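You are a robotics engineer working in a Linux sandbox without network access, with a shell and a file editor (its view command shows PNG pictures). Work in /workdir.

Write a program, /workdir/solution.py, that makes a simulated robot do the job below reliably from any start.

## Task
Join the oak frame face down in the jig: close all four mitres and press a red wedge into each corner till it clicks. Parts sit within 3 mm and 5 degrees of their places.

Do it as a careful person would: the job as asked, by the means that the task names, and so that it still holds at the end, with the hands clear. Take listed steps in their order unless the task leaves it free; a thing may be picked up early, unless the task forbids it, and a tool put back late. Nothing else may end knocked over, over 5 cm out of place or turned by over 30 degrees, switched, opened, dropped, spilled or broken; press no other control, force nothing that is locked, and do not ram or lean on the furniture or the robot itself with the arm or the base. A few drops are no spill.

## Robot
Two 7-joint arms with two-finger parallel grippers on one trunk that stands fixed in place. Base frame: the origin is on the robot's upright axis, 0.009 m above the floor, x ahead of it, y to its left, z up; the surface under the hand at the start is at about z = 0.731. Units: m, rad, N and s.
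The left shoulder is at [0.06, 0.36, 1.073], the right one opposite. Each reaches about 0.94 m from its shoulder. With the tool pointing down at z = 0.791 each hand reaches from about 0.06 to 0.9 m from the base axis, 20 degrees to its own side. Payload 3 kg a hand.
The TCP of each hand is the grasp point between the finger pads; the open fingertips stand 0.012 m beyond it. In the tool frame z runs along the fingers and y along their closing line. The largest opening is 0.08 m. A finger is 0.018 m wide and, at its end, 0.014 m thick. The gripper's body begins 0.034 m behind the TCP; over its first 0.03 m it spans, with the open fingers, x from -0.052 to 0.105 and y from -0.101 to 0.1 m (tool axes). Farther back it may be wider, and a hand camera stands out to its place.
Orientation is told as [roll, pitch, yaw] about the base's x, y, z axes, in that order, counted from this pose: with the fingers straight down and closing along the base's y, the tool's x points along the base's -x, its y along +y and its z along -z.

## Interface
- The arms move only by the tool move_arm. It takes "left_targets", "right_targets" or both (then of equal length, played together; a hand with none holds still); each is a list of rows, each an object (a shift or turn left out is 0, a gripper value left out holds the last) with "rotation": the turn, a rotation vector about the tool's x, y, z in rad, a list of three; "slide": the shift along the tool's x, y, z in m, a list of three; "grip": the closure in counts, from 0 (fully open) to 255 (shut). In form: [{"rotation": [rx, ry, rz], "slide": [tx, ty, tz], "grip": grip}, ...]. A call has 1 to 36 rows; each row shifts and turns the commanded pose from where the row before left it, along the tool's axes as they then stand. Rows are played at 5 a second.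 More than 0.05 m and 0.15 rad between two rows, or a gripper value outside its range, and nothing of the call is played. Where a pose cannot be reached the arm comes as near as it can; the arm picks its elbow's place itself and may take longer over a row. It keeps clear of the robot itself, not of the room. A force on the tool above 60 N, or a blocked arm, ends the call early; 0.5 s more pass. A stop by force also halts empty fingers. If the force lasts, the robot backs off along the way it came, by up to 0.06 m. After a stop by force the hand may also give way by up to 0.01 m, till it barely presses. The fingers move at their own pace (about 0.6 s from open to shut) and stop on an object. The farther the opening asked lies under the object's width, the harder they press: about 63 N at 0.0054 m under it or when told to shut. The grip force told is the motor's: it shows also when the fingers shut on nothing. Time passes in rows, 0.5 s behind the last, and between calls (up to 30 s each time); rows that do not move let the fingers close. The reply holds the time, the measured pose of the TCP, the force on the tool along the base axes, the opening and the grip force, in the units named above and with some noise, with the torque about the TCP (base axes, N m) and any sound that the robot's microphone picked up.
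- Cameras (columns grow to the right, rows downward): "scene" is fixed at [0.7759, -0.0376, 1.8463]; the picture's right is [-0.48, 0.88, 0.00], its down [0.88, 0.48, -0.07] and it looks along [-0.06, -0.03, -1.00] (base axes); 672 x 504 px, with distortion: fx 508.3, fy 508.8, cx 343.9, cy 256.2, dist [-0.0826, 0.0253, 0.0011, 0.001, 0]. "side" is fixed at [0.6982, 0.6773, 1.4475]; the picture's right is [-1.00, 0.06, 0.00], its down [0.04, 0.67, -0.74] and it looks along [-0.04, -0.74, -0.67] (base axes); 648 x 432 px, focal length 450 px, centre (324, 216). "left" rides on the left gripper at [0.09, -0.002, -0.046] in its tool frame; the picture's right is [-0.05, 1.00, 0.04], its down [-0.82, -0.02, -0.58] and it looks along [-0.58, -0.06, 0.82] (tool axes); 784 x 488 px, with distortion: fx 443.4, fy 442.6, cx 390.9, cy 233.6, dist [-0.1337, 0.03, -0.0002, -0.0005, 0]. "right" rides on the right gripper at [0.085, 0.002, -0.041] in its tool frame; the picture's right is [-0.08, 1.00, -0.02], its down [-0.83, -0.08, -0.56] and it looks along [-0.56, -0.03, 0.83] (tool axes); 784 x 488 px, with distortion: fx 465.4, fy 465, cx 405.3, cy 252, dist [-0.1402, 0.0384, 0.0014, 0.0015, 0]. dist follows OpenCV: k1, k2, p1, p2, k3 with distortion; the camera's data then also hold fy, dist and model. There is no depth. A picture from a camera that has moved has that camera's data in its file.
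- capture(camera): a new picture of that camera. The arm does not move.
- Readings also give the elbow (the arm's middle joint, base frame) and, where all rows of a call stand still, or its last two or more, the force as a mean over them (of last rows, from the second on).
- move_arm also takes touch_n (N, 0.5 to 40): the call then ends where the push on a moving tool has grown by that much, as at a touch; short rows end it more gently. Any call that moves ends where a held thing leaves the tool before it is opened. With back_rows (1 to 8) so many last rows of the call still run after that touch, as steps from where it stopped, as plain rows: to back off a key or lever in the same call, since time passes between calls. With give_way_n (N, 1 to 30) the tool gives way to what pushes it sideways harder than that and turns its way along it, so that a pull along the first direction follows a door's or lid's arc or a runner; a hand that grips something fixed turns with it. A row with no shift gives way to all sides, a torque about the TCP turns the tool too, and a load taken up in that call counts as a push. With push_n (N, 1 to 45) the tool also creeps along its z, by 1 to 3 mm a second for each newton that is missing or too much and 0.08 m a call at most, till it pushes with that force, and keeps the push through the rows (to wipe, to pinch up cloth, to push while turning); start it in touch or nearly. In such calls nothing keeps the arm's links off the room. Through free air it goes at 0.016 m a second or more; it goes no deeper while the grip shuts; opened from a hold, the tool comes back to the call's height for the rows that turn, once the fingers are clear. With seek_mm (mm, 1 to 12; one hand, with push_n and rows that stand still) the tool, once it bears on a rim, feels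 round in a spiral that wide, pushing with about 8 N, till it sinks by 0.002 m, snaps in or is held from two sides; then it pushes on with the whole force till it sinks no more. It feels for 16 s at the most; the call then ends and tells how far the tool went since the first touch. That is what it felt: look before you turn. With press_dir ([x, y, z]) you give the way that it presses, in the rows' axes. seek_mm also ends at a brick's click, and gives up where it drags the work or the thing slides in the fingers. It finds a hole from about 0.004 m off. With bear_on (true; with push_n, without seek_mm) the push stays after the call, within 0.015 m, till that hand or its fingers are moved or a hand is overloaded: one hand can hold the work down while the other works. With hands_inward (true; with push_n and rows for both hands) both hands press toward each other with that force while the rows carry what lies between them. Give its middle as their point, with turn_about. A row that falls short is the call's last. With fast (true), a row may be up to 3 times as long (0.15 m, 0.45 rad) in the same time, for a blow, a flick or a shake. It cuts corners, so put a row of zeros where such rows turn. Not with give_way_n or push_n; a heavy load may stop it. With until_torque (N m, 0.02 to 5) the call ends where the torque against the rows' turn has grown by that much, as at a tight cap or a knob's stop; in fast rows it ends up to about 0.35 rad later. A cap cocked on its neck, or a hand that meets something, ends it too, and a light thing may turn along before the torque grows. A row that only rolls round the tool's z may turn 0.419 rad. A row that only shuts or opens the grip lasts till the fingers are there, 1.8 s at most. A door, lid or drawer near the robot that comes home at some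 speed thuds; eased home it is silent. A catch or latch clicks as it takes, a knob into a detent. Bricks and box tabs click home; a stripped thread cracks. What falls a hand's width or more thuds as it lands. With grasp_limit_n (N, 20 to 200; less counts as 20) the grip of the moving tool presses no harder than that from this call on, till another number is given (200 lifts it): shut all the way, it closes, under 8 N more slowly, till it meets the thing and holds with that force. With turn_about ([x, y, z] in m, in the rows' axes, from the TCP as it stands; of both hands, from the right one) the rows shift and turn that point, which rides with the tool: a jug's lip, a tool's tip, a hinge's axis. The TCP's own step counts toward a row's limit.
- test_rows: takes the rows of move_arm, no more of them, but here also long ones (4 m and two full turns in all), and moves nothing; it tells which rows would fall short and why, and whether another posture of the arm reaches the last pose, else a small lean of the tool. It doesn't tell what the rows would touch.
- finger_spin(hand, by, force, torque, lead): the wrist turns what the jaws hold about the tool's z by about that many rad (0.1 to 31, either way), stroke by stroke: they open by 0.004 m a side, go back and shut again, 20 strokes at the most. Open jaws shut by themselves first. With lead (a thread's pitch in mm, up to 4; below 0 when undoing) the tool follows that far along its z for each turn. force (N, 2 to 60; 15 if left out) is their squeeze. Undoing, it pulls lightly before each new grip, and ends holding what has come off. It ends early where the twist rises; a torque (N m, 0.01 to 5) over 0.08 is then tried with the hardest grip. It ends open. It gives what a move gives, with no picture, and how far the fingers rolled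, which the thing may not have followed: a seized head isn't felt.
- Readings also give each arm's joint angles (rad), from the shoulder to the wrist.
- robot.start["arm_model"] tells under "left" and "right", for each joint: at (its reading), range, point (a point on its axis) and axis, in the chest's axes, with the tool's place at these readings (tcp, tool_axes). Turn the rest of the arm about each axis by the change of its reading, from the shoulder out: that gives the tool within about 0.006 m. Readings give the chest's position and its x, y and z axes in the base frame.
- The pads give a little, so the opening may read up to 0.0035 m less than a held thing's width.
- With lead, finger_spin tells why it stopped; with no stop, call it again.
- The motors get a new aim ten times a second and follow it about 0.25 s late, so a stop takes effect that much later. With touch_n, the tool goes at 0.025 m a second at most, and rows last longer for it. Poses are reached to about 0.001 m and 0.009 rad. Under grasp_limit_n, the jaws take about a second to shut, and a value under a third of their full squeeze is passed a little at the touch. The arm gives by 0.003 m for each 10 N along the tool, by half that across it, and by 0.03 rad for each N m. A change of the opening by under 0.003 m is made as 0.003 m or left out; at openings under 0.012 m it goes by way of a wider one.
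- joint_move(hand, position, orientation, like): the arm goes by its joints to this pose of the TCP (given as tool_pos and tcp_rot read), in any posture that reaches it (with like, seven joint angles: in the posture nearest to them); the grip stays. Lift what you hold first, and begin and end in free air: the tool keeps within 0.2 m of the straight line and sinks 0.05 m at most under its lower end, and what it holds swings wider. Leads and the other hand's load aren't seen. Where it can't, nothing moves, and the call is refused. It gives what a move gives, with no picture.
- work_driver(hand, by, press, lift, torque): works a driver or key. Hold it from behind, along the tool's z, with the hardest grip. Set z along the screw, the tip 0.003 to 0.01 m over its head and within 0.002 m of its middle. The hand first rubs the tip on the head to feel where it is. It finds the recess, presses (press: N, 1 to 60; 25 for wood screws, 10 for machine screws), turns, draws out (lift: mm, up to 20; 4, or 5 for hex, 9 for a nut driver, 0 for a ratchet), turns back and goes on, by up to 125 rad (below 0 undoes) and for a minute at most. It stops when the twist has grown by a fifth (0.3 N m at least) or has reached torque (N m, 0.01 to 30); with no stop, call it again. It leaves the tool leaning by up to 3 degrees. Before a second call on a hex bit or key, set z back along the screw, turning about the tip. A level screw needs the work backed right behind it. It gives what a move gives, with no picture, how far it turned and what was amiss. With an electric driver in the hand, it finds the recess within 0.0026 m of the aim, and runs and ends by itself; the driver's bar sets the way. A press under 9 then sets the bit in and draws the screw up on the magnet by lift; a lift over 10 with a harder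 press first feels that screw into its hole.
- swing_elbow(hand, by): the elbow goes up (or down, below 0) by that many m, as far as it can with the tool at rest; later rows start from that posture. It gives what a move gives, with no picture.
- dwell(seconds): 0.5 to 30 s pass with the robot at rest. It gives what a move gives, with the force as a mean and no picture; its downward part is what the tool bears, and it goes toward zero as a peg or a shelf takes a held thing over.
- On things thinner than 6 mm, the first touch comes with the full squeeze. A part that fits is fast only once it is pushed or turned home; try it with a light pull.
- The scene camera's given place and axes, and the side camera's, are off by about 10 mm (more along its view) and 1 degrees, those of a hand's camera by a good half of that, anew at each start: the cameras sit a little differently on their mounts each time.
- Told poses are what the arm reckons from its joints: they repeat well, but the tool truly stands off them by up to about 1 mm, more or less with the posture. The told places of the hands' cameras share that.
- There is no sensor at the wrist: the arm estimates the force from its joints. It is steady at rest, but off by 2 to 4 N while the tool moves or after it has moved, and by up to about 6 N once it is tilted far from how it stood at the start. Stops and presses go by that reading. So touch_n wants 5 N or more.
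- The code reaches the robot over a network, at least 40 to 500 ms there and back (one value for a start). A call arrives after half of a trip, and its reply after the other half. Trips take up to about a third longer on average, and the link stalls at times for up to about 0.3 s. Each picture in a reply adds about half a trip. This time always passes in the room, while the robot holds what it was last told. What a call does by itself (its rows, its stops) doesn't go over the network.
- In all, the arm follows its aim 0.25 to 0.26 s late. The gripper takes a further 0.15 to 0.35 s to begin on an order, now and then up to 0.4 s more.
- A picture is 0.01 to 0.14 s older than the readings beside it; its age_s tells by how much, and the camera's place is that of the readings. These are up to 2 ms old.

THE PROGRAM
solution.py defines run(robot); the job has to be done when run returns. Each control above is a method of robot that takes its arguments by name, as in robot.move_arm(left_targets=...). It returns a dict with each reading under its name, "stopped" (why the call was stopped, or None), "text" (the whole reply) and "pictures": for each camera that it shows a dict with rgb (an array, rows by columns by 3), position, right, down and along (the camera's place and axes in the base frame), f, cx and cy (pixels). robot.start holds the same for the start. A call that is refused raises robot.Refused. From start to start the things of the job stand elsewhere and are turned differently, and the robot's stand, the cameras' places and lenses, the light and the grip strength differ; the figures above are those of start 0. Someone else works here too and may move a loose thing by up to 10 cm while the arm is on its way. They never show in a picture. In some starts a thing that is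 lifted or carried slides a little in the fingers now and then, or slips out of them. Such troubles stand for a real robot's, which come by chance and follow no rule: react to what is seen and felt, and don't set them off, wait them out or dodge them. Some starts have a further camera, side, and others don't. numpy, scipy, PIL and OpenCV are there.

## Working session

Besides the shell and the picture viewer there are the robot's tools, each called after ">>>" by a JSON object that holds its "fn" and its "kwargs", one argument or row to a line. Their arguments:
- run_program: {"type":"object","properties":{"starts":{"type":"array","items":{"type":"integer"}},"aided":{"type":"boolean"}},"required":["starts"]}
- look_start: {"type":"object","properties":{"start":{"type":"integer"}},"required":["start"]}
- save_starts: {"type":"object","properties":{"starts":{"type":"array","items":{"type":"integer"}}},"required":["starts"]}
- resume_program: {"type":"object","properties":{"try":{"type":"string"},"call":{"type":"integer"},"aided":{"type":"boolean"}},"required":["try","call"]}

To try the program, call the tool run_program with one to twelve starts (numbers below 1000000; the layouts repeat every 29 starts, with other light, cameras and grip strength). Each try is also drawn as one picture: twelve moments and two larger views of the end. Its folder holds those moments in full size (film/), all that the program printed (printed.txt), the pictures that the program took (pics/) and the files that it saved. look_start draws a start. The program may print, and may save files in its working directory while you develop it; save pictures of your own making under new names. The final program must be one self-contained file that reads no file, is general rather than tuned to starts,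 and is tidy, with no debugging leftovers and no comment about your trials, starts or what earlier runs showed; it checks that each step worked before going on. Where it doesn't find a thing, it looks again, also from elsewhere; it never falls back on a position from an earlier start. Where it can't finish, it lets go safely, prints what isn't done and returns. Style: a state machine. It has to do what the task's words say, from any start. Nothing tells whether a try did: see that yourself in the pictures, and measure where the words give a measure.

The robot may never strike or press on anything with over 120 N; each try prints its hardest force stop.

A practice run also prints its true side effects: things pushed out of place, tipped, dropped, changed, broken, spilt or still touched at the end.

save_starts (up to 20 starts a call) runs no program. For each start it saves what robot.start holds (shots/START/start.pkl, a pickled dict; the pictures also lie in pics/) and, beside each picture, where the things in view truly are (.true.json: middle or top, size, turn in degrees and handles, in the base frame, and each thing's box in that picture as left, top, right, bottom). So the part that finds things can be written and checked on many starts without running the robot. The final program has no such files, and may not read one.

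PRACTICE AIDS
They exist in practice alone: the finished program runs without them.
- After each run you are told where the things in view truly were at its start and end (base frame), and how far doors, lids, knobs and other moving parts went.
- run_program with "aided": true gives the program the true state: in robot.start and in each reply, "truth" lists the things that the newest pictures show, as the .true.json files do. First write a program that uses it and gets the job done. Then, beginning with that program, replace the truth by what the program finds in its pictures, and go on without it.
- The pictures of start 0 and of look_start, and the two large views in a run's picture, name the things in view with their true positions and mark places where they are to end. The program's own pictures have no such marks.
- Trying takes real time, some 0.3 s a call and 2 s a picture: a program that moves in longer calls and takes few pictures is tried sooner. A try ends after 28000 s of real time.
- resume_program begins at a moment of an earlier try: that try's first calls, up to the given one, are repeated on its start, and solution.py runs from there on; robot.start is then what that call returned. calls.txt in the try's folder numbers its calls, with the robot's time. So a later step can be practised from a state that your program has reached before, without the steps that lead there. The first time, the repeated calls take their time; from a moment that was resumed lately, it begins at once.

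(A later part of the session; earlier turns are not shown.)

```bash
cd /workdir && cat src/10_geometry.py src/20_view.py src/30_arm.py
```

```text
"""Join the oak frame in its jig: lay in the four mitred sides, then press a wedge into each corner."""
import copy
import itertools
from dataclasses import dataclass, replace
from functools import lru_cache

import cv2
import numpy as np
from scipy import ndimage
from scipy.optimize import least_squares
from scipy.spatial.transform import Rotation

MM = 0.001
X, Y, Z = np.eye(3)


# ---------------------------------------------------------------- geometry

def turn(vector):
    return Rotation.from_rotvec(vector).as_matrix()


def rotvec(matrix):
    return Rotation.from_matrix(matrix).as_rotvec()


def norm(vector):
    return np.linalg.norm(vector, axis=-1)


def unit(vector):
    return vector / np.maximum(norm(vector), 1e-12)[..., None]


def heading(vector):
    return np.arctan2(vector[1], vector[0])


def wrap(angle):
    return (angle + np.pi) % (2 * np.pi) - np.pi


def nearest_axis(vector):
    return np.sign(vector) * np.eye(3)[abs(vector).argmax()]


def lattice(*axes):
    return np.stack(np.meshgrid(*axes, indexing="ij"), -1).astype(float)


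class Pose:
    """A place p and axes R. Poses chain with @; calling one maps points out of its frame."""

    def __init__(self, p=np.zeros(3), R=np.eye(3)):
        self.p, self.R = np.array(p, float), R

    def __matmul__(self, other):
        return Pose(self(other.p), self.R @ other.R)

    def __call__(self, points):
        return points @ self.R.T + self.p

    def local(self, points):
        return (points - self.p) @ self.R

    def inverse(self):
        return Pose(-self.p @ self.R, self.R.T)

    def moved(self, shift, spin=np.zeros(3)):
        return Pose(self.p + shift, turn(spin) @ self.R)

    def differs(self, other, distance=0.1 * MM, angle=0.001):
        return norm(self.p - other.p) > distance or norm(rotvec(self.R.T @ other.R)) > angle


class Shape:
    """A solid made of upright prisms on one floor, given in mm at nominal size."""

    CELL = 0.2 * MM

    def __init__(self, name, floor, prisms, spacing):
        self.name, self.floor = name, floor * MM
        self.prisms = [(np.array(outline, float) * MM, top * MM) for outline, top in prisms]
        self.corners = np.array([[*xy, z] for outline, top in self.prisms
                                 for xy in outline for z in (self.floor, top)])
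        self.half = abs(self.corners).max(0)
        self.origin = -self.half[:2] - MM
        self.tops = np.full(np.ceil(-2 * self.origin / self.CELL).astype(int), -1, np.float32)
        for outline, top in self.prisms:
            cells = np.round((outline - self.origin)[:, ::-1] / self.CELL * 16).astype(np.int32)
            cv2.fillPoly(self.tops, [cells], top, shift=4)
        self.points, self.tangents, self.outward = self.sample_edges(spacing * MM)

    def holds(self, points):
        cells = np.round((points[..., :2] - self.origin) / self.CELL).astype(int)
        cells = np.clip(cells, 0, np.array(self.tops.shape) - 1)
        return (points[..., 2] > self.floor) & (points[..., 2] < self.tops[cells[..., 0], cells[..., 1]])

    def sample_edges(self, spacing):
        """Points on the convex edges, with the edge's direction and the way out of the solid."""
        points, tangents = [], []
        for outline, top in self.prisms:
            for a, b in zip(outline, np.roll(outline, -1, 0)):
                for start, end in np.array([[[*a, top], [*b, top]], [[*a, self.floor], [*b, self.floor]],
                                            [[*a, self.floor], [*a, top]]]):
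                    length = norm(end - start)
                    count = max(2, round(min(length / spacing, 2.5 * np.sqrt(length / spacing))))
                    points += [start + (end - start) * (k + 1) / (count + 1) for k in range(count)]
                    tangents += [unit(end - start)] * count
        points, tangents = np.array(points), np.array(tangents)
        across = unit(np.cross(tangents, [0.3, 0.5, 0.8]))
        angles = np.linspace(0, 2 * np.pi, 24, endpoint=False)[:, None, None]
        ring = np.cos(angles) * across + np.sin(angles) * np.cross(tangents, across)
        inside = self.holds(points + MM * ring)
        convex = (inside.mean(0) < 0.4) & inside.any(0)
        return points[convex], tangents[convex], -unit((ring * inside[..., None]).sum(0))[convex]


class Rim(Shape):
    """The mouth of a hole: of its edges only the upper ones are looked for."""

    def sample_edges(self, spacing):
        edges = super().sample_edges(spacing)
        return [part[edges[0][:, 2] == 0] for part in edges]


def rectangle(x0, x1, y0, y1):
    return [(x0, y0), (x1, y0), (x1, y1), (x0, y1)]


def mirrored(outline):
    return list(outline) + [(-x, y) for x, y in reversed(outline)]


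def side_shape(name, length):
    """A side face down: x along it, its outer face at -y, the rabbet at +y, a pocket in each mitre."""
    end = length / 2
    mouth, along, inward = np.array([end - 15, -3]), unit(np.array([-1, 1])), unit(np.array([-1, -1]))
    pocket = [mouth + a * along + b * inward for a, b in ((-4.25, 0), (-6.7, 10.2), (6.7, 10.2), (4.25, 0))]
    tip, heel = (end, -18), (end - 36, 18)
    return Shape(name, -11, [(mirrored([tip, heel]), -2.7), (mirrored([tip, *pocket, (end - 29, 11)]), 11)], 2.5)


def jig_shape():
    """The plate with two bars at each corner; the origin is in the plate's upper face."""
    bars = [(np.array(bar) * signs, 12) for signs in itertools.product((1, -1), repeat=2)
            for bar in (rectangle(65, 122.3, 87.3, 97.3), rectangle(112.3, 122.3, 45.3, 85.4))]
    return Shape("jig", -14, [(rectangle(-130, 130, -105, 105), -1)] + bars, 6)


def bow_tie(length, end, waist):
    return [(length, -end), (length, end), (0, waist), (-length, end), (-length, -end), (0, -waist)]


LONG, SHORT, JIG = side_shape("long side", 220), side_shape("short side", 170), jig_shape()
WEDGE = Shape("wedge", -6.4, [(bow_tie(10, 6.35, 4.1), 6.4)], 2)
POCKET = Rim("pocket", -2, [(bow_tie(10.2, 6.7, 4.25), 0)], 1.5)


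@dataclass(eq=False)
class Thing:
    """A shape at a pose and a scale. Of its edge points, sighted were in the views; support is the share confirmed."""
    shape: Shape
    pose: Pose
    scale: float
    support: float = 0.0
    sighted: int = 0
    views: tuple = ()

    def at(self, pose):
        return replace(self, pose=pose)

    def place(self, points):
        return self.pose(points * self.scale)

    def holds(self, points):
        return self.shape.holds(self.pose.local(points) / self.scale)

    @property
    def half(self):
        return self.shape.half * self.scale

    @property
    def corners(self):
        return self.place(self.shape.corners)

    @property
    def edges(self):
        return self.place(self.shape.points)

    @property
    def foot(self):
        return self.corners[:, 2].min()


# ---------------------------------------------------------------- pictures

def warmth(colour):
    return np.log((colour[..., 0] + 8) / (colour[..., 2] + 8))


def redness(colour):
    return np.log((colour[..., 0] + 8) / (colour[..., 1:].max(-1) + 8))


class View:
    """A picture with its lens and the camera's pose: as told, and as corrected."""

    def __init__(self, picture, arm=None):
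        self.arm = arm
        self.rgb = np.asarray(picture["rgb"], np.float32)
        self.size = np.array(self.rgb.shape[1::-1])
        axes = np.column_stack([picture[key] for key in ("right", "down", "along")])
        self.told = Pose(picture["position"], turn(rotvec(axes)))
        self.pose = self.told @ arm.correction if arm else self.told
        self.focal = np.array([picture["f"], picture.get("fy", picture["f"])])
        self.centre = np.array([picture["cx"], picture["cy"]])
        self.dist = np.array(picture.get("dist", np.zeros(5)), float)
        self.open = np.ones(self.rgb.shape[:2], np.uint8)

    def within(self, frame):
        """The same view, told in the axes of a frame."""
        view = copy.copy(self)
        view.pose = frame.inverse() @ self.pose
        return view

    def distort(self, xy):
        k1, k2, p1, p2, k3 = self.dist
        x, y = xy[..., 0], xy[..., 1]
        r = np.minimum(x * x + y * y, 2.0)
        gain = 1 + r * (k1 + r * (k2 + r * k3))
        return np.stack([x * gain + 2 * p1 * x * y + p2 * (r + 2 * x * x),
                         y * gain + 2 * p2 * x * y + p1 * (r + 2 * y * y)], -1)

    def project(self, points):
        q = self.pose.local(points)
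        xy = np.clip(q[..., :2] / np.maximum(q[..., 2:], 1e-6), -4, 4)
        return self.distort(xy) * self.focal + self.centre

    def rays(self, pixels):
        """Directions in the camera's own axes."""
        target = (np.asarray(pixels, float) - self.centre) / self.focal
        xy = target.copy()
        for _ in range(15):
            xy += target - self.distort(xy)
        return np.concatenate([xy, np.ones_like(xy[..., :1])], -1)

    def hit(self, pixels, height):
        ray = self.rays(pixels) @ self.pose.R.T
        return self.pose.p + ray * (height - self.pose.p[2]) / np.minimum(ray[..., 2:], -1e-3)

    def shows(self, pixels, margin=3):
        cells = np.clip(np.round(pixels), 0, self.size - 1).astype(int)
        framed = ((pixels >= margin) & (pixels < self.size - 1 - margin)).all(-1)
        return framed & (self.open[cells[..., 1], cells[..., 0]] > 0)

    def cover(self, points):
        """Rule out the part of the picture that a convex body hides."""
        cv2.fillConvexPoly(self.open, cv2.convexHull(self.project(points).astype(np.int32)), 0)

    def sample(self, pixels, image=None):
        return cv2.remap(self.rgb if image is None else image, pixels.astype(np.float32), None,
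                         cv2.INTER_CUBIC, borderMode=cv2.BORDER_REPLICATE)

    def from_above(self, points):
        """The colours at a lattice of points, and which of them are in the picture."""
        pixels = self.project(points)
        return np.maximum(self.sample(pixels), 0), self.shows(pixels)


class Edges:
    """Colour steps in the pictures, searched across those edges of a thing that should be in sight."""

    STEP = 0.5

    def __init__(self, thing, views, reach, others=()):
        self.offsets = np.arange(-reach, reach + 0.1, self.STEP)
        scans = [self.scan(thing, view, others) for view in views]
        self.slopes, contrast = (np.concatenate(part) for part in zip(*scans))
        before, here, after = contrast[:, :-2], contrast[:, 1:-1], contrast[:, 2:]
        peak = (here > before) & (here >= after)
        shift = (after - before) / np.maximum(2 * (2 * here - before - after), 1e-9)
        peaks_first = np.argsort(~peak, kind="stable")[:, :peak.sum(1).max(initial=1)]
        self.places = np.take_along_axis(self.offsets[1:-1] + self.STEP * shift * peak, peaks_first, 1)
        self.weights = np.take_along_axis(peak * here ** 2 / (here ** 2 + 0.06 ** 2), peaks_first, 1)

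    def scan(self, thing, view, others):
        points = thing.edges
        pixels = view.project(points)
        sight = points + thing.shape.outward @ thing.pose.R.T * 0.3 * MM
        sight = sight + np.geomspace(0.7 * MM, 0.06, 20)[:, None, None] * unit(view.pose.p - points)
        seen = view.shows(pixels)
        for body in (thing, *others):
            seen &= ~body.holds(sight).any(0)
        if not seen.any():
            return np.zeros((0, 7)), np.zeros((0, len(self.offsets)))
        points, pixels = points[seen], pixels[seen]
        motion = np.stack([view.project(points + 1e-4 * axis) - pixels for axis in (X, Y, Z)], -1) / 1e-4
        along = unit(np.einsum("nij,nj->ni", motion, thing.shape.tangents[seen] @ thing.pose.R.T))
        across = along[:, ::-1] * [1, -1]
        slope, lever = np.einsum("nij,ni->nj", motion, across), points - thing.pose.p
        line = pixels[:, None] + self.offsets[:, None] * across[:, None]
        colour = np.mean([view.sample(line + k * along[:, None]) for k in (-1.2, 0, 1.2)], 0)
        step = ndimage.gaussian_filter1d(colour, 1.2, 1, order=1, mode="nearest") / self.STEP
        step /= ndimage.gaussian_filter1d(colour, 12, 1, mode="nearest") + 25
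        light = step.mean(-1)
        contrast = np.sqrt(light ** 2 + 4 * step.var(-1)) * view.shows(line, 0)
        return np.column_stack([slope, np.cross(lever, slope), (slope * lever).sum(1)]), contrast

    def nearness(self, shifts, blur):
        return self.weights * np.exp(-0.5 * ((self.places - shifts[:, None]) / blur) ** 2)

    def support(self, change=np.zeros(7), blur=0.9):
        return self.nearness(self.slopes @ change, blur).max(1).sum() / (len(self.slopes) + 8)

    def best_changes(self, spread, count):
        """Of many trial changes of pose, those that lay the most edges on colour steps."""
        table = np.stack([self.nearness(np.full(len(self.slopes), at), 1.8).max(1) for at in self.offsets], 1)
        trials = np.random.default_rng(0).normal(size=(1500, 7)) * spread
        cells = np.round((trials @ self.slopes.T - self.offsets[0]) / self.STEP).astype(int)
        scores = table[np.arange(len(table)), np.clip(cells, 0, table.shape[1] - 1)].sum(1)
        return trials[np.argsort(-scores)[:count]]

    def settle(self, change, spread, drift, blurs):
        """Draw the edges onto the steps near them; spread weighs against leaving the first guess."""
        scaled = self.slopes * spread
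        for blur in blurs:
            near = self.nearness(self.slopes @ change, blur) ** 2
            total = near.sum(1) + 1e-9
            weight = total / (total + 0.15) / blur ** 2
            target = (near * self.places).sum(1) / total + self.slopes @ drift
            normal = scaled.T @ (scaled * weight[:, None]) + np.eye(7)
            change = np.linalg.solve(normal, scaled.T @ (weight * target)) * spread - drift
        return change


def spread(level, height, tilt, yaw, scale=0.0):
    """How far a guess may be off: along x, y, z in mm, about them in degrees, and in scale."""
    return np.array([level * MM, level * MM, height * MM, *np.radians([tilt, tilt, yaw]), scale])


def fit(thing, views, doubt, others=(), search=True):
    """The thing moved so that its edges lie on those in the pictures."""
    drift = np.zeros(7)
    zoom = max(view.focal[0] / norm(view.pose.p - thing.pose.p) for view in views)
    wide = int(np.clip(2.5 * zoom * (norm(doubt[:3]) + doubt[5] * thing.half[0]), 6, 50))
    for reach in ((wide, 6, 5, 4) if search else (6, 5, 4)):
        edges = Edges(thing, views, reach, others)
        if len(edges.slopes) < 12:
            return Thing(thing.shape, thing.pose, thing.scale)
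        starts = [np.zeros(7), *(edges.best_changes(doubt, 6) if search else ())]
        blurs = np.geomspace(3.5 if search else reach / 2.5, 1.1, 10)
        change = max((edges.settle(start, doubt, drift, blurs) for start in starts), key=edges.support)
        drift += change
        thing = Thing(thing.shape, thing.pose.moved(change[:3], change[3:6]), thing.scale * (1 + change[6]),
                      edges.support(change), len(edges.slopes), views)
        search = False
    return thing


# ---------------------------------------------------------------- arms

DOWN = np.diag([-1.0, 1.0, -1.0])
OPEN = 0.08
TIP = 0.012
GIVE = np.array([0.35, 0.35, 0.48]) * MM  # how far an arm yields to a newton


class Setback(Exception):
    """A step did not work; the state machine looks again and decides how to go on."""


def attitude(yaw, lean=np.zeros(3)):
    """Tool axes with the fingers down, turned by yaw, then leaning about a level axis."""
    return turn(lean) @ turn(Z * yaw) @ DOWN


def yaw_and_lean(R):
    axis = np.cross(R[:, 2], Z)
    lean = unit(axis) * np.arctan2(norm(axis), -R[2, 2])
    return heading((turn(-lean) @ R @ DOWN)[:, 0]), lean


def box(x, y, z):
    return lattice(x, y, z).reshape(-1, 3)


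class Arm:
    """One arm with its gripper and its camera. aim is the pose that it was last told to take."""

    UPPER, FORE, WRIST, HAND = 0.327, 0.393, 0.088, 0.207

    def __init__(self, robot, name):
        self.robot, self.name, self.reply = robot, name, robot.start
        self.model = {key: np.array(value, float) for key, value in robot.start["arm_model"][name].items()}
        self.chest = Pose(robot.start["chest position"], np.transpose(robot.start["chest axes"]))
        self.shoulder = self.chest(self.model["point"][0])
        self.side = np.sign(self.shoulder[1])
        self.rest = Pose(self.shoulder + [0.3, 0, 0.13], attitude(0))
        self.aim = self.tool
        self.mount = self.tool.inverse() @ View(robot.start["pictures"][name]).told
        self.correction, self.wood = Pose(), None
        self.clicks = 0

    def reading(self, key):
        return np.array(self.reply[f"{self.name}_{key}"], float)

    @property
    def tool(self):
        return Pose(self.reading("tool_pos"), Rotation.from_euler("xyz", self.reading("tcp_rot")).as_matrix() @ DOWN)

    @property
    def gap(self):
        return float(self.reading("finger_gap"))

    @property
    def force(self):
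        return self.reading("contact_force")

    def posture(self, pose):
        """For a tool pose: the wrist's distance from the shoulder, its bend, and its roll from mid-range."""
        axis = pose.R[:, 2]
        line = pose.p - self.HAND * axis - self.shoulder
        ahead = unit(line - axis * (line @ axis))
        line = line - self.WRIST * ahead
        stretch = norm(line)
        cosine = (stretch ** 2 + self.FORE ** 2 - self.UPPER ** 2) / (2 * stretch * self.FORE)
        droop = 0.21 + np.arccos(min(1.0, cosine))
        forearm = np.cos(droop) * unit(line) - np.sin(droop) * unit(Z - line * line[2] / stretch ** 2)
        return stretch, forearm @ ahead, wrap(heading(-forearm @ pose.R) + self.side * np.pi / 4)

    def leeway(self, pose):
        """How much farther out the wrist may go; near the shoulder, little, so that the arm stays within the robot's width."""
        ahead, out, up = pose(-Z * self.HAND) - self.shoulder
        return 0.06 + 2 * max(0, ahead - 0.6 * up - 0.42) - self.side * out

    def slack(self, pose, least_bend=0.25):
        """The room that the arm has to spare at a tool pose; below 0 it is out of reach or out of its lane."""
        stretch, bend, roll = self.posture(pose)
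        hand, wrist = self.side * pose.p[1], self.side * pose(-Z * self.HAND)[1]
        lane = min(max(hand, abs(self.shoulder[1])) + 0.05 - wrist, min(hand, wrist) + 0.2, self.leeway(pose))
        return min(0.712 - stretch, stretch - 0.3, (bend - least_bend) / 4, (2.55 - abs(roll)) / 4, lane)

    def chain(self, angles):
        """The tool's pose and the elbow's place at these joint angles."""
        model, links = self.model, [self.chest]
        for point, R in zip(model["point"], turn(model["axis"] * (angles - model["at"])[:, None])):
            links.append(links[-1] @ Pose(point - R @ point, R))
        return links[-1] @ Pose(model["tcp"], model["tool_axes"].T), links[3](model["point"][3])

    def joints(self, pose):
        """Joint angles for a tool pose, with the elbow up and no farther out than the shoulder."""
        def misfit(angles):
            tool, elbow = self.chain(angles)
            outboard = np.maximum(0, self.side * np.array([elbow[1] - self.shoulder[1], angles[0] / 4]) + 0.01)
            return [*300 * (tool.p - pose.p), *50 * (tool.R - pose.R).ravel(), *40 * outboard, 0.4 * angles[2]]

        low, high = self.model["range"].T
        roll = (low[6] + high[6]) / 2 + self.side * self.posture(pose)[2]
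        guess = np.clip([0.2, 0.3, 0, 2, 0, 1, roll], low + 0.1, high - 0.1)
        return least_squares(misfit, guess, bounds=(low + 0.05, high - 0.02), ftol=1e-4, max_nfev=80).x

    def path(self, goal, step, swing, start=None):
        """Poses on the straight way to a goal, turning the way round that the wrist allows."""
        start = start or self.aim
        (yaw, lean), (end_yaw, end_lean) = yaw_and_lean(start.R), yaw_and_lean(goal.R)
        bearing = heading(goal.p - self.shoulder) - heading(start.p - self.shoulder)
        rough = self.posture(goal)[2] - self.posture(start)[2] + bearing
        spin = rough + wrap(end_yaw - yaw - rough)
        count = int(max(norm(goal.p - start.p) / step, (abs(spin) + 2 * norm(end_lean - lean)) / swing)) + 1
        return [Pose(start.p + t * (goal.p - start.p), attitude(yaw + t * spin, lean + t * (end_lean - lean)))
                for t in np.arange(1, count + 1) / count]

    def note(self, reply, aim):
        """Take in the reply to a move. False if the move ended early."""
        self.reply = reply
        self.clicks += any(sound in str(reply.get("heard")) for sound in ("snap", "click"))
        whole = not reply["stopped"] and not any("out of reach" in key for key in reply)
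        self.aim = aim if whole else self.tool
        return whole

    def stage(self, goal):
        """The next pose on the way to a goal and its joint angles, so near that the elbow does not swing out."""
        now = self.reading("joint angles")
        for step in (0.2, 0.1, 0.05, 0.025):
            pose, *later = self.path(goal, step, 1.6)
            pose = pose.moved(Y * self.side * min(0, self.leeway(pose))) if later else pose
            angles = self.joints(pose)
            out = [self.side * self.chain(now + t * (angles - now))[1][1] for t in np.linspace(0, 1, 5)]
            if max(out) < max(out[0], out[-1], abs(self.shoulder[1])) + 8 * MM:
                break
        return pose, angles

    def travel(self, goal):
        """Go to a pose through free air, by the joints."""
        while self.aim.differs(goal):
            pose, angles = self.stage(goal)
            reply = self.robot.joint_move(hand=self.name, position=pose.p.tolist(), like=angles.tolist(),
                                          orientation=Rotation.from_matrix(pose.R @ DOWN).as_euler("xyz").tolist())
            if not self.note(reply, pose):
                raise Setback(f"the {self.name} arm stopped on its way")

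    def move(self, *goals, step=0.02, gap=None, rest=0, **options):
        """Go straight through nearby goals, then stand still for rest rows. False if it ended early."""
        poses = [self.aim]
        for goal in goals:
            poses += self.path(goal, step, 0.14, poses[-1])
        poses += poses[-1:] * rest
        rows = [{"rotation": rotvec(a.R.T @ b.R).tolist(), "slide": a.local(b.p).tolist()}
                for a, b in zip(poses, poses[1:])]
        if gap is not None:
            rows[0]["grip"] = int(np.clip(round(255 * (1 - gap / OPEN)), 0, 255))
        return all(self.note(self.robot.move_arm(**{f"{self.name}_targets": rows[k:k + 36]}, **options), poses[-1])
                   for k in range(0, len(rows), 36))

    def grip(self, gap):
        self.move(gap=gap, rest=3)

    def look(self):
        self.move(rest=1)
        view = View(self.robot.capture(camera=self.name)["pictures"][self.name], self)
        for side in (1, -1):
            span = side * (self.gap / 2 - 2 * MM), side * (self.gap / 2 + 0.028)
            view.cover(self.tool(box((-0.013, 0.013), span, (-0.03, TIP + 2 * MM))))
        return view

    def viewpoint(self, target, distance, yaw, tilt):
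        """The tool pose that has a target in the middle of the picture; tilt turns the camera downward."""
        R = attitude(yaw) @ turn(Y * tilt)
        return Pose(target - R @ self.mount(Z * distance), R)
```

```bash
cd /workdir && cat src/40_calibrate.py src/45_find.py
```

```text
# ---------------------------------------------------------------- camera mount

def grain(view, points, margin, wood):
    """The table's grain as seen from above, and where a whole patch of it is in the picture."""
    colour, seen = view.from_above(points)
    seen &= cv2.blur(warmth(colour), (5, 5)) > wood
    light = np.log(colour.sum(-1) + 24)
    seen = cv2.erode(seen.astype(np.uint8), np.ones((margin, margin), np.uint8), borderValue=0)
    return cv2.GaussianBlur(light, (0, 0), 1.0) - cv2.GaussianBlur(light, (0, 0), 4), seen


def peak_offset(scores):
    """Where a clear, rounded peak lies, counted from the middle of the scores; else None."""
    i, j = np.unravel_index(scores.argmax(), scores.shape)
    if scores[i, j] < 0.7 or min(i, j) < 1 or max(i, j) > len(scores) - 2:
        return None
    q = scores[i - 1:i + 2, j - 1:j + 2].astype(float)
    skew = (q[0, 2] + q[2, 0] - q[0, 0] - q[2, 2]) / 4
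    curve = np.array([[2 * q[1, 1] - q[0, 1] - q[2, 1], skew], [skew, 2 * q[1, 1] - q[1, 0] - q[1, 2]]])
    if np.linalg.eigvalsh(curve)[0] < 0.015:
        return None
    fine = np.linalg.solve(curve, [q[2, 1] - q[0, 1], q[1, 2] - q[1, 0]]) / 2
    return fine + (i, j) - len(scores) // 2 if abs(fine).max() < 1 else None


def shared_spots(views, middle, wood, search, cell=0.7 * MM, half=14):
    """Spots on the table that two views show, as rows of: view, view, pixel, pixel."""
    points = middle + lattice(*[np.arange(-350, 350) * cell] * 2, [0])[:, :, 0]
    grains = [grain(view, points, 2 * half + 9, wood) for view in views]
    wide, rows = half + search, []
    inner = np.pad(np.ones((len(points) - 2 * wide,) * 2, np.uint8), wide)
    for a, b in itertools.combinations(range(len(views)), 2):
        (first, seen), (second, also_seen) = grains[a], grains[b]
        spots = cv2.goodFeaturesToTrack(first, 40, 0.01, half, mask=seen & also_seen & inner, blockSize=5)
        for j, i in () if spots is None else spots[:, 0].astype(int):
            offset = peak_offset(cv2.matchTemplate(second[i - wide:i + wide + 1, j - wide:j + wide + 1],
                                                   first[i - half:i + half + 1, j - half:j + half + 1],
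                                                   cv2.TM_CCOEFF_NORMED))
            if offset is not None:
                twin = points[i, j] + np.append(offset, 0) * cell
                rows.append([a, b, *views[a].project(points[i, j]), *views[b].project(twin)])
    return np.array(rows)


def calibrate(views, middle):
    """From views of the table: the correction of the camera's mount, the least warmth of wood, the table's height.
    The unknowns are the mount's shift and turn, the height, and how far the arm stood off its told pose in each view."""
    places, axes = np.array([view.told.p for view in views]), np.array([view.told.R for view in views])

    def misfit(x, trust, *pairs):
        errors = x[7:].reshape(-1, 2, 3)
        starts, turns = places + axes @ x[:3] + errors[:, 0] - Z * x[6], turn(errors[:, 1]) @ axes @ turn(x[3:6])
        lines = [(starts[index], np.einsum("nij,nj->ni", turns[index], rays)) for index, rays in pairs]
        first, second = (start - ray * start[:, 2:] / ray[:, 2:] for start, ray in lines)
        return np.append((first - second)[:, :2] / starts[:, 2].mean(), errors * trust * [[2], [1]])

    wood = np.percentile([warmth(view.rgb[::4, ::4]) for view in views], 70) - 0.21
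    x = np.concatenate([np.zeros(6), middle[2:], np.zeros(6 * len(views))])
    for search, tolerance, trust in ((45, 0.01, 20), (5, 0.0015, 0.9)):
        spots = shared_spots(views, np.append(middle[:2], x[6]), wood, search)
        if len(spots) < 40:
            raise Setback("too little of the table's grain is in sight")
        pairs = [(spots[:, k].astype(int), views[0].rays(spots[:, 2 + 2 * k:4 + 2 * k])) for k in (0, 1)]
        x = least_squares(misfit, x, loss="cauchy", f_scale=tolerance, x_scale=0.01, args=(trust, *pairs)).x
        correction = Pose(x[:3], turn(x[3:6]))
        for view in views:
            view.pose = view.told @ correction
    log("calib", len(spots), wood, x[:7] * 1000, np.median(abs(misfit(x, trust, *pairs))) * 1000, np.median(abs(x[7:])) * 1000)  # DEV
    if np.median(abs(misfit(x, trust, *pairs))) > 0.001 or np.median(abs(x[7:])) > 0.001:
        raise Setback("the views of the table do not agree")
    return correction, wood, x[6]


# ---------------------------------------------------------------- finding things

def edge_maps(view, points, pool):
    """For eight edge directions, how clear an edge lies near each point of a lattice, thinned by pool."""
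    colour, seen = view.from_above(points)
    smooth = cv2.GaussianBlur(colour, (0, 0), 0.8)
    down, across = np.gradient(smooth, axis=(0, 1)) / (cv2.blur(colour, (11, 11)) + 25)
    steps = np.array([norm(across * np.cos(a) - down * np.sin(a)) for a in np.arange(8) * np.pi / 8], np.float32)
    steps = np.maximum(steps - 0.7 * np.roll(steps, 4, 0), 0) ** 2 * seen
    return [cv2.blur(cv2.dilate(step / (step + 0.1 ** 2), np.ones((pool + 1,) * 2)), (pool,) * 2)[::pool, ::pool]
            for step in steps]


def outlines(models, view, foot, cell, count):
    """Guesses at where models, turned about the upright, stand at the height foot: from their outlines in one view."""
    frame = view.hit(lattice((0, view.size[0]), (0, view.size[1])).reshape(-1, 2), foot)
    low, high = np.clip([frame.min(0)[:2], frame.max(0)[:2]], (0.2, -0.8), (1.15, 0.8))
    floor = lattice(np.arange(low[0], high[0], cell), np.arange(low[1], high[1], cell), [foot])[:, :, 0]
    spots, storey = floor[::3, ::3], 7 * MM
    rows, columns = spots.shape[:2]
    maps = lru_cache(lambda level: [np.pad(m, 70) for m in edge_maps(view, floor + Z * storey * level, 3)])
    guesses = []
    for model in models:
        tangents = model.shape.tangents @ model.pose.R.T
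        upper = (model.shape.outward @ model.pose.R[2] > -0.55) & (abs(tangents[:, 2]) < 0.8)
        edges, bearings = model.edges[upper], heading(tangents[upper].T)
        levels = [maps(round((z - model.foot) / storey)) for z in edges[:, 2]]
        yaws = np.radians(np.arange(0, 180 if model.shape is JIG else 360, 2.5))
        scores = np.zeros((len(yaws), rows, columns), np.float32)
        for score, yaw in zip(scores, yaws):
            cells = np.round(edges @ turn(Z * yaw).T / (3 * cell)).astype(int) + 70
            for (i, j, _), level, way in zip(cells, levels, np.round((bearings + yaw) * 8 / np.pi).astype(int) % 8):
                score += level[way][i:i + rows, j:j + columns]
        top = scores.max(0) / len(edges)
        peaks = np.argwhere((top == cv2.dilate(top, np.ones((7, 7)))) & (top > 0.3))
        for i, j in sorted(peaks, key=lambda peak: -top[tuple(peak)])[:count]:
            stand = Pose(spots[i, j] - Z * model.foot, turn(Z * yaws[scores[:, i, j].argmax()]))
            guesses.append(Thing(model.shape, stand @ model.pose, model.scale, top[i, j]))
    return guesses


def best(things):
    return max(things, key=lambda thing: thing.support, default=None)


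def evidence(side):
    """How many more of a side's edge points were confirmed than any wood's grain would. A plain face has less to show."""
    return (side.support - (0.43 if side.pose.R[2, 2] < -0.5 else 0.35)) * side.sighted


def overlap(first, second):
    return any(a.holds(b.place(b.shape.points * 0.7)).mean() > 0.1 for a, b in ((first, second), (second, first)))


def find_jig(views, table, cell):
    """The jig standing on a table of that height, or None."""
    jig = best(outlines([Thing(JIG, Pose(), scale) for scale in (1, 0.94, 0.97, 1.035, 1.07)], views[0], table, cell, 1))
    log("jig guess", jig and desc(jig))  # DEV
    if jig is None or jig.support < 0.5:
        return None
    for _ in range(3):
        jig = fit(jig, views, spread(3, 0.01, 0.01, 1.5, 0.02))
        jig = jig.at(jig.pose.moved(Z * (table - jig.foot)))
    return fit(jig, views, spread(1, 2, 0.05, 0.5, 0.01), search=False) if len(views) > 1 else jig


def is_oak(side):
    """Whether the pictures confirm a side by its edges and by its colour."""
    core = side.place(lattice(np.linspace(-0.6, 0.6, 15), (-0.6, -0.2, 0.3), [0.4])[:, :, 0] * side.shape.half)
    votes = [(warmth(colour) > view.arm.wood)[seen] for view in side.views for colour, seen in [view.from_above(core)]]
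    return evidence(side) > 0 and sum(map(np.sum, votes)) > 0.8 * sum(map(len, votes))


def fit_side(guess, views):
    """A side fitted to the views, either way round. It is taken to lie level unless a tilt fits clearly better."""
    trials = [fit(guess.at(guess.pose @ Pose(R=turn(Y * flip) @ turn(X * roll))), views, spread(3, 8, 5, 2))
              for flip in (0, np.pi) for roll in (0, 0.4, -0.4)]
    trials += [fit(trial, views, spread(2, 5, 4, 1.5)) for trial in sorted(trials, key=evidence)[-3:] if evidence(trial) > 0]
    side = max(trials, key=evidence)
    levelled = side.pose.moved(0, np.cross(side.pose.R @ nearest_axis(side.pose.R[2]), Z))
    level = fit(side.at(levelled), views, spread(1, 2, 0.01, 0.5), search=False)
    return side if side.support > level.support + 0.06 else level


def find_sides(views, table, lift, scale):
    """The sides that lie about so far above the table, on a face or on their edge; the best confirmed first."""
    models = [Thing(shape, Pose(R=turn(X * roll)), scale) for shape in (LONG, SHORT) for roll in (0, np.pi / 2)]
    guesses, sides = [], []
    for guess in (guess for view in views for guess in outlines(models, view, table + lift, MM, 4)):
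        if all(guess.shape is not other.shape or guess.pose.differs(other.pose, 8 * MM, 0.06) for other in guesses):
            guesses.append(guess)
    for side in sorted(filter(is_oak, (fit_side(guess, views) for guess in guesses)), key=evidence, reverse=True):
        if side.foot > table - 8 * MM and not any(overlap(side, other) for other in sides):
            sides.append(side)
    return sides


def red_blobs(view, height):
    """The outlines, in pixels, of red patches of a wedge's size at that height; the reddest first."""
    red = cv2.GaussianBlur(redness(view.rgb), (0, 0), 0.7) * view.open
    span = np.ones((int(0.035 * view.focal[0] / max(view.pose.p[2] - height, 0.05)),) * 2)
    labels, _ = ndimage.label((red > 0.42) & (cv2.morphologyEx(red, cv2.MORPH_TOPHAT, span) > 0.3))
    blobs = {}
    for label in np.flatnonzero(np.bincount(labels.ravel()) > 8)[1:]:
        peak = np.percentile(red[labels == label], 90)
        patch = (labels == label) & (red > 0.6 * peak)
        outline = max(cv2.findContours(patch.astype(np.uint8), cv2.RETR_EXTERNAL, cv2.CHAIN_APPROX_NONE)[0], key=len)
        area = cv2.contourArea(view.hit(outline[:, 0], height)[:, :2].astype(np.float32) / MM)
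        if peak > 0.55 and 70 < area < 1100 and view.shows(outline[:, 0]).all():
            blobs[peak] = outline[:, 0].astype(float)
    return [blobs[peak] for peak in sorted(blobs, reverse=True)]


def middle_of(outline):
    return np.array(cv2.minAreaRect(outline.astype(np.float32))[0])


def is_red(wedge, views):
    """Whether a view shows both halves of a wedge as one red patch."""
    halves = wedge.place(np.outer((0.5, -0.5), X) * WEDGE.half) + Z * wedge.half[2]
    return any(all(cv2.pointPolygonTest(blob.astype(np.float32), tuple(pixel), False) > 0 for pixel in view.project(halves))
               for view in views for blob in red_blobs(view, halves[0, 2]))


def wedges_in(side):
    """The wedges that stick in the open mitres of a side."""
    poses = [Pose([end * (side.half[0] - 15 * MM * side.scale), -3 * MM * side.scale, 3.7 * MM * side.scale],
                  turn(Z * end * np.pi / 4)) for end in (1, -1)]
    wedges = [replace(side, shape=WEDGE, pose=side.pose @ pose) for pose in poses]
    return [wedge for wedge in wedges if is_red(wedge, side.views)]


def find_wedge(views, spot, scale):
    """The wedge nearest to a spot, however it lies, from its silhouettes in two close views; or None."""
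    blobs = [min(red_blobs(view, spot[2]), key=lambda blob: norm(middle_of(blob) - view.project(spot)), default=None)
             for view in views]
    if any(blob is None for blob in blobs):
        return None
    middle = least_squares(lambda p: np.ravel([view.project(p) - middle_of(blob) for view, blob in zip(views, blobs)]),
                           spot, x_scale=MM).x
    ways = turn(np.outer(np.arange(12) * np.pi / 12, Z))[:, 0, :2].T

    def fits(trials, count, tilt):
        corners = middle + scale * WEDGE.corners @ trials.transpose(0, 2, 1)
        misfit = sum(norm(np.ptp(view.project(corners) @ ways, axis=1) - np.ptp(blob @ ways, axis=0))
                     for view, blob in zip(views, blobs))
        return [fit(Thing(WEDGE, Pose(middle, R @ turn(X * roll)), scale), views, spread(0.5, 1.5, tilt, 3))
                for R in trials[np.argsort(misfit)[:count]] for roll in (0, np.pi / 2)]

    yaws = turn(np.outer(np.radians(np.arange(0, 180, 6)), Z))
    flat = best(fits(yaws, 2, 0.01) + fits(yaws @ turn(Y * np.pi / 2), 2, 0.01))
    tilted = best(fits(Rotation.random(4000, random_state=0).as_matrix(), 12, 6))
    log("wedge", flat.support, tilted.support)  # DEV
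    leaning = abs(tilted.pose.R[2]).max() < np.cos(0.15) and tilted.support > flat.support + 0.05
    wedge = tilted if leaning else flat
    return wedge if wedge.support > 0.42 else None
```

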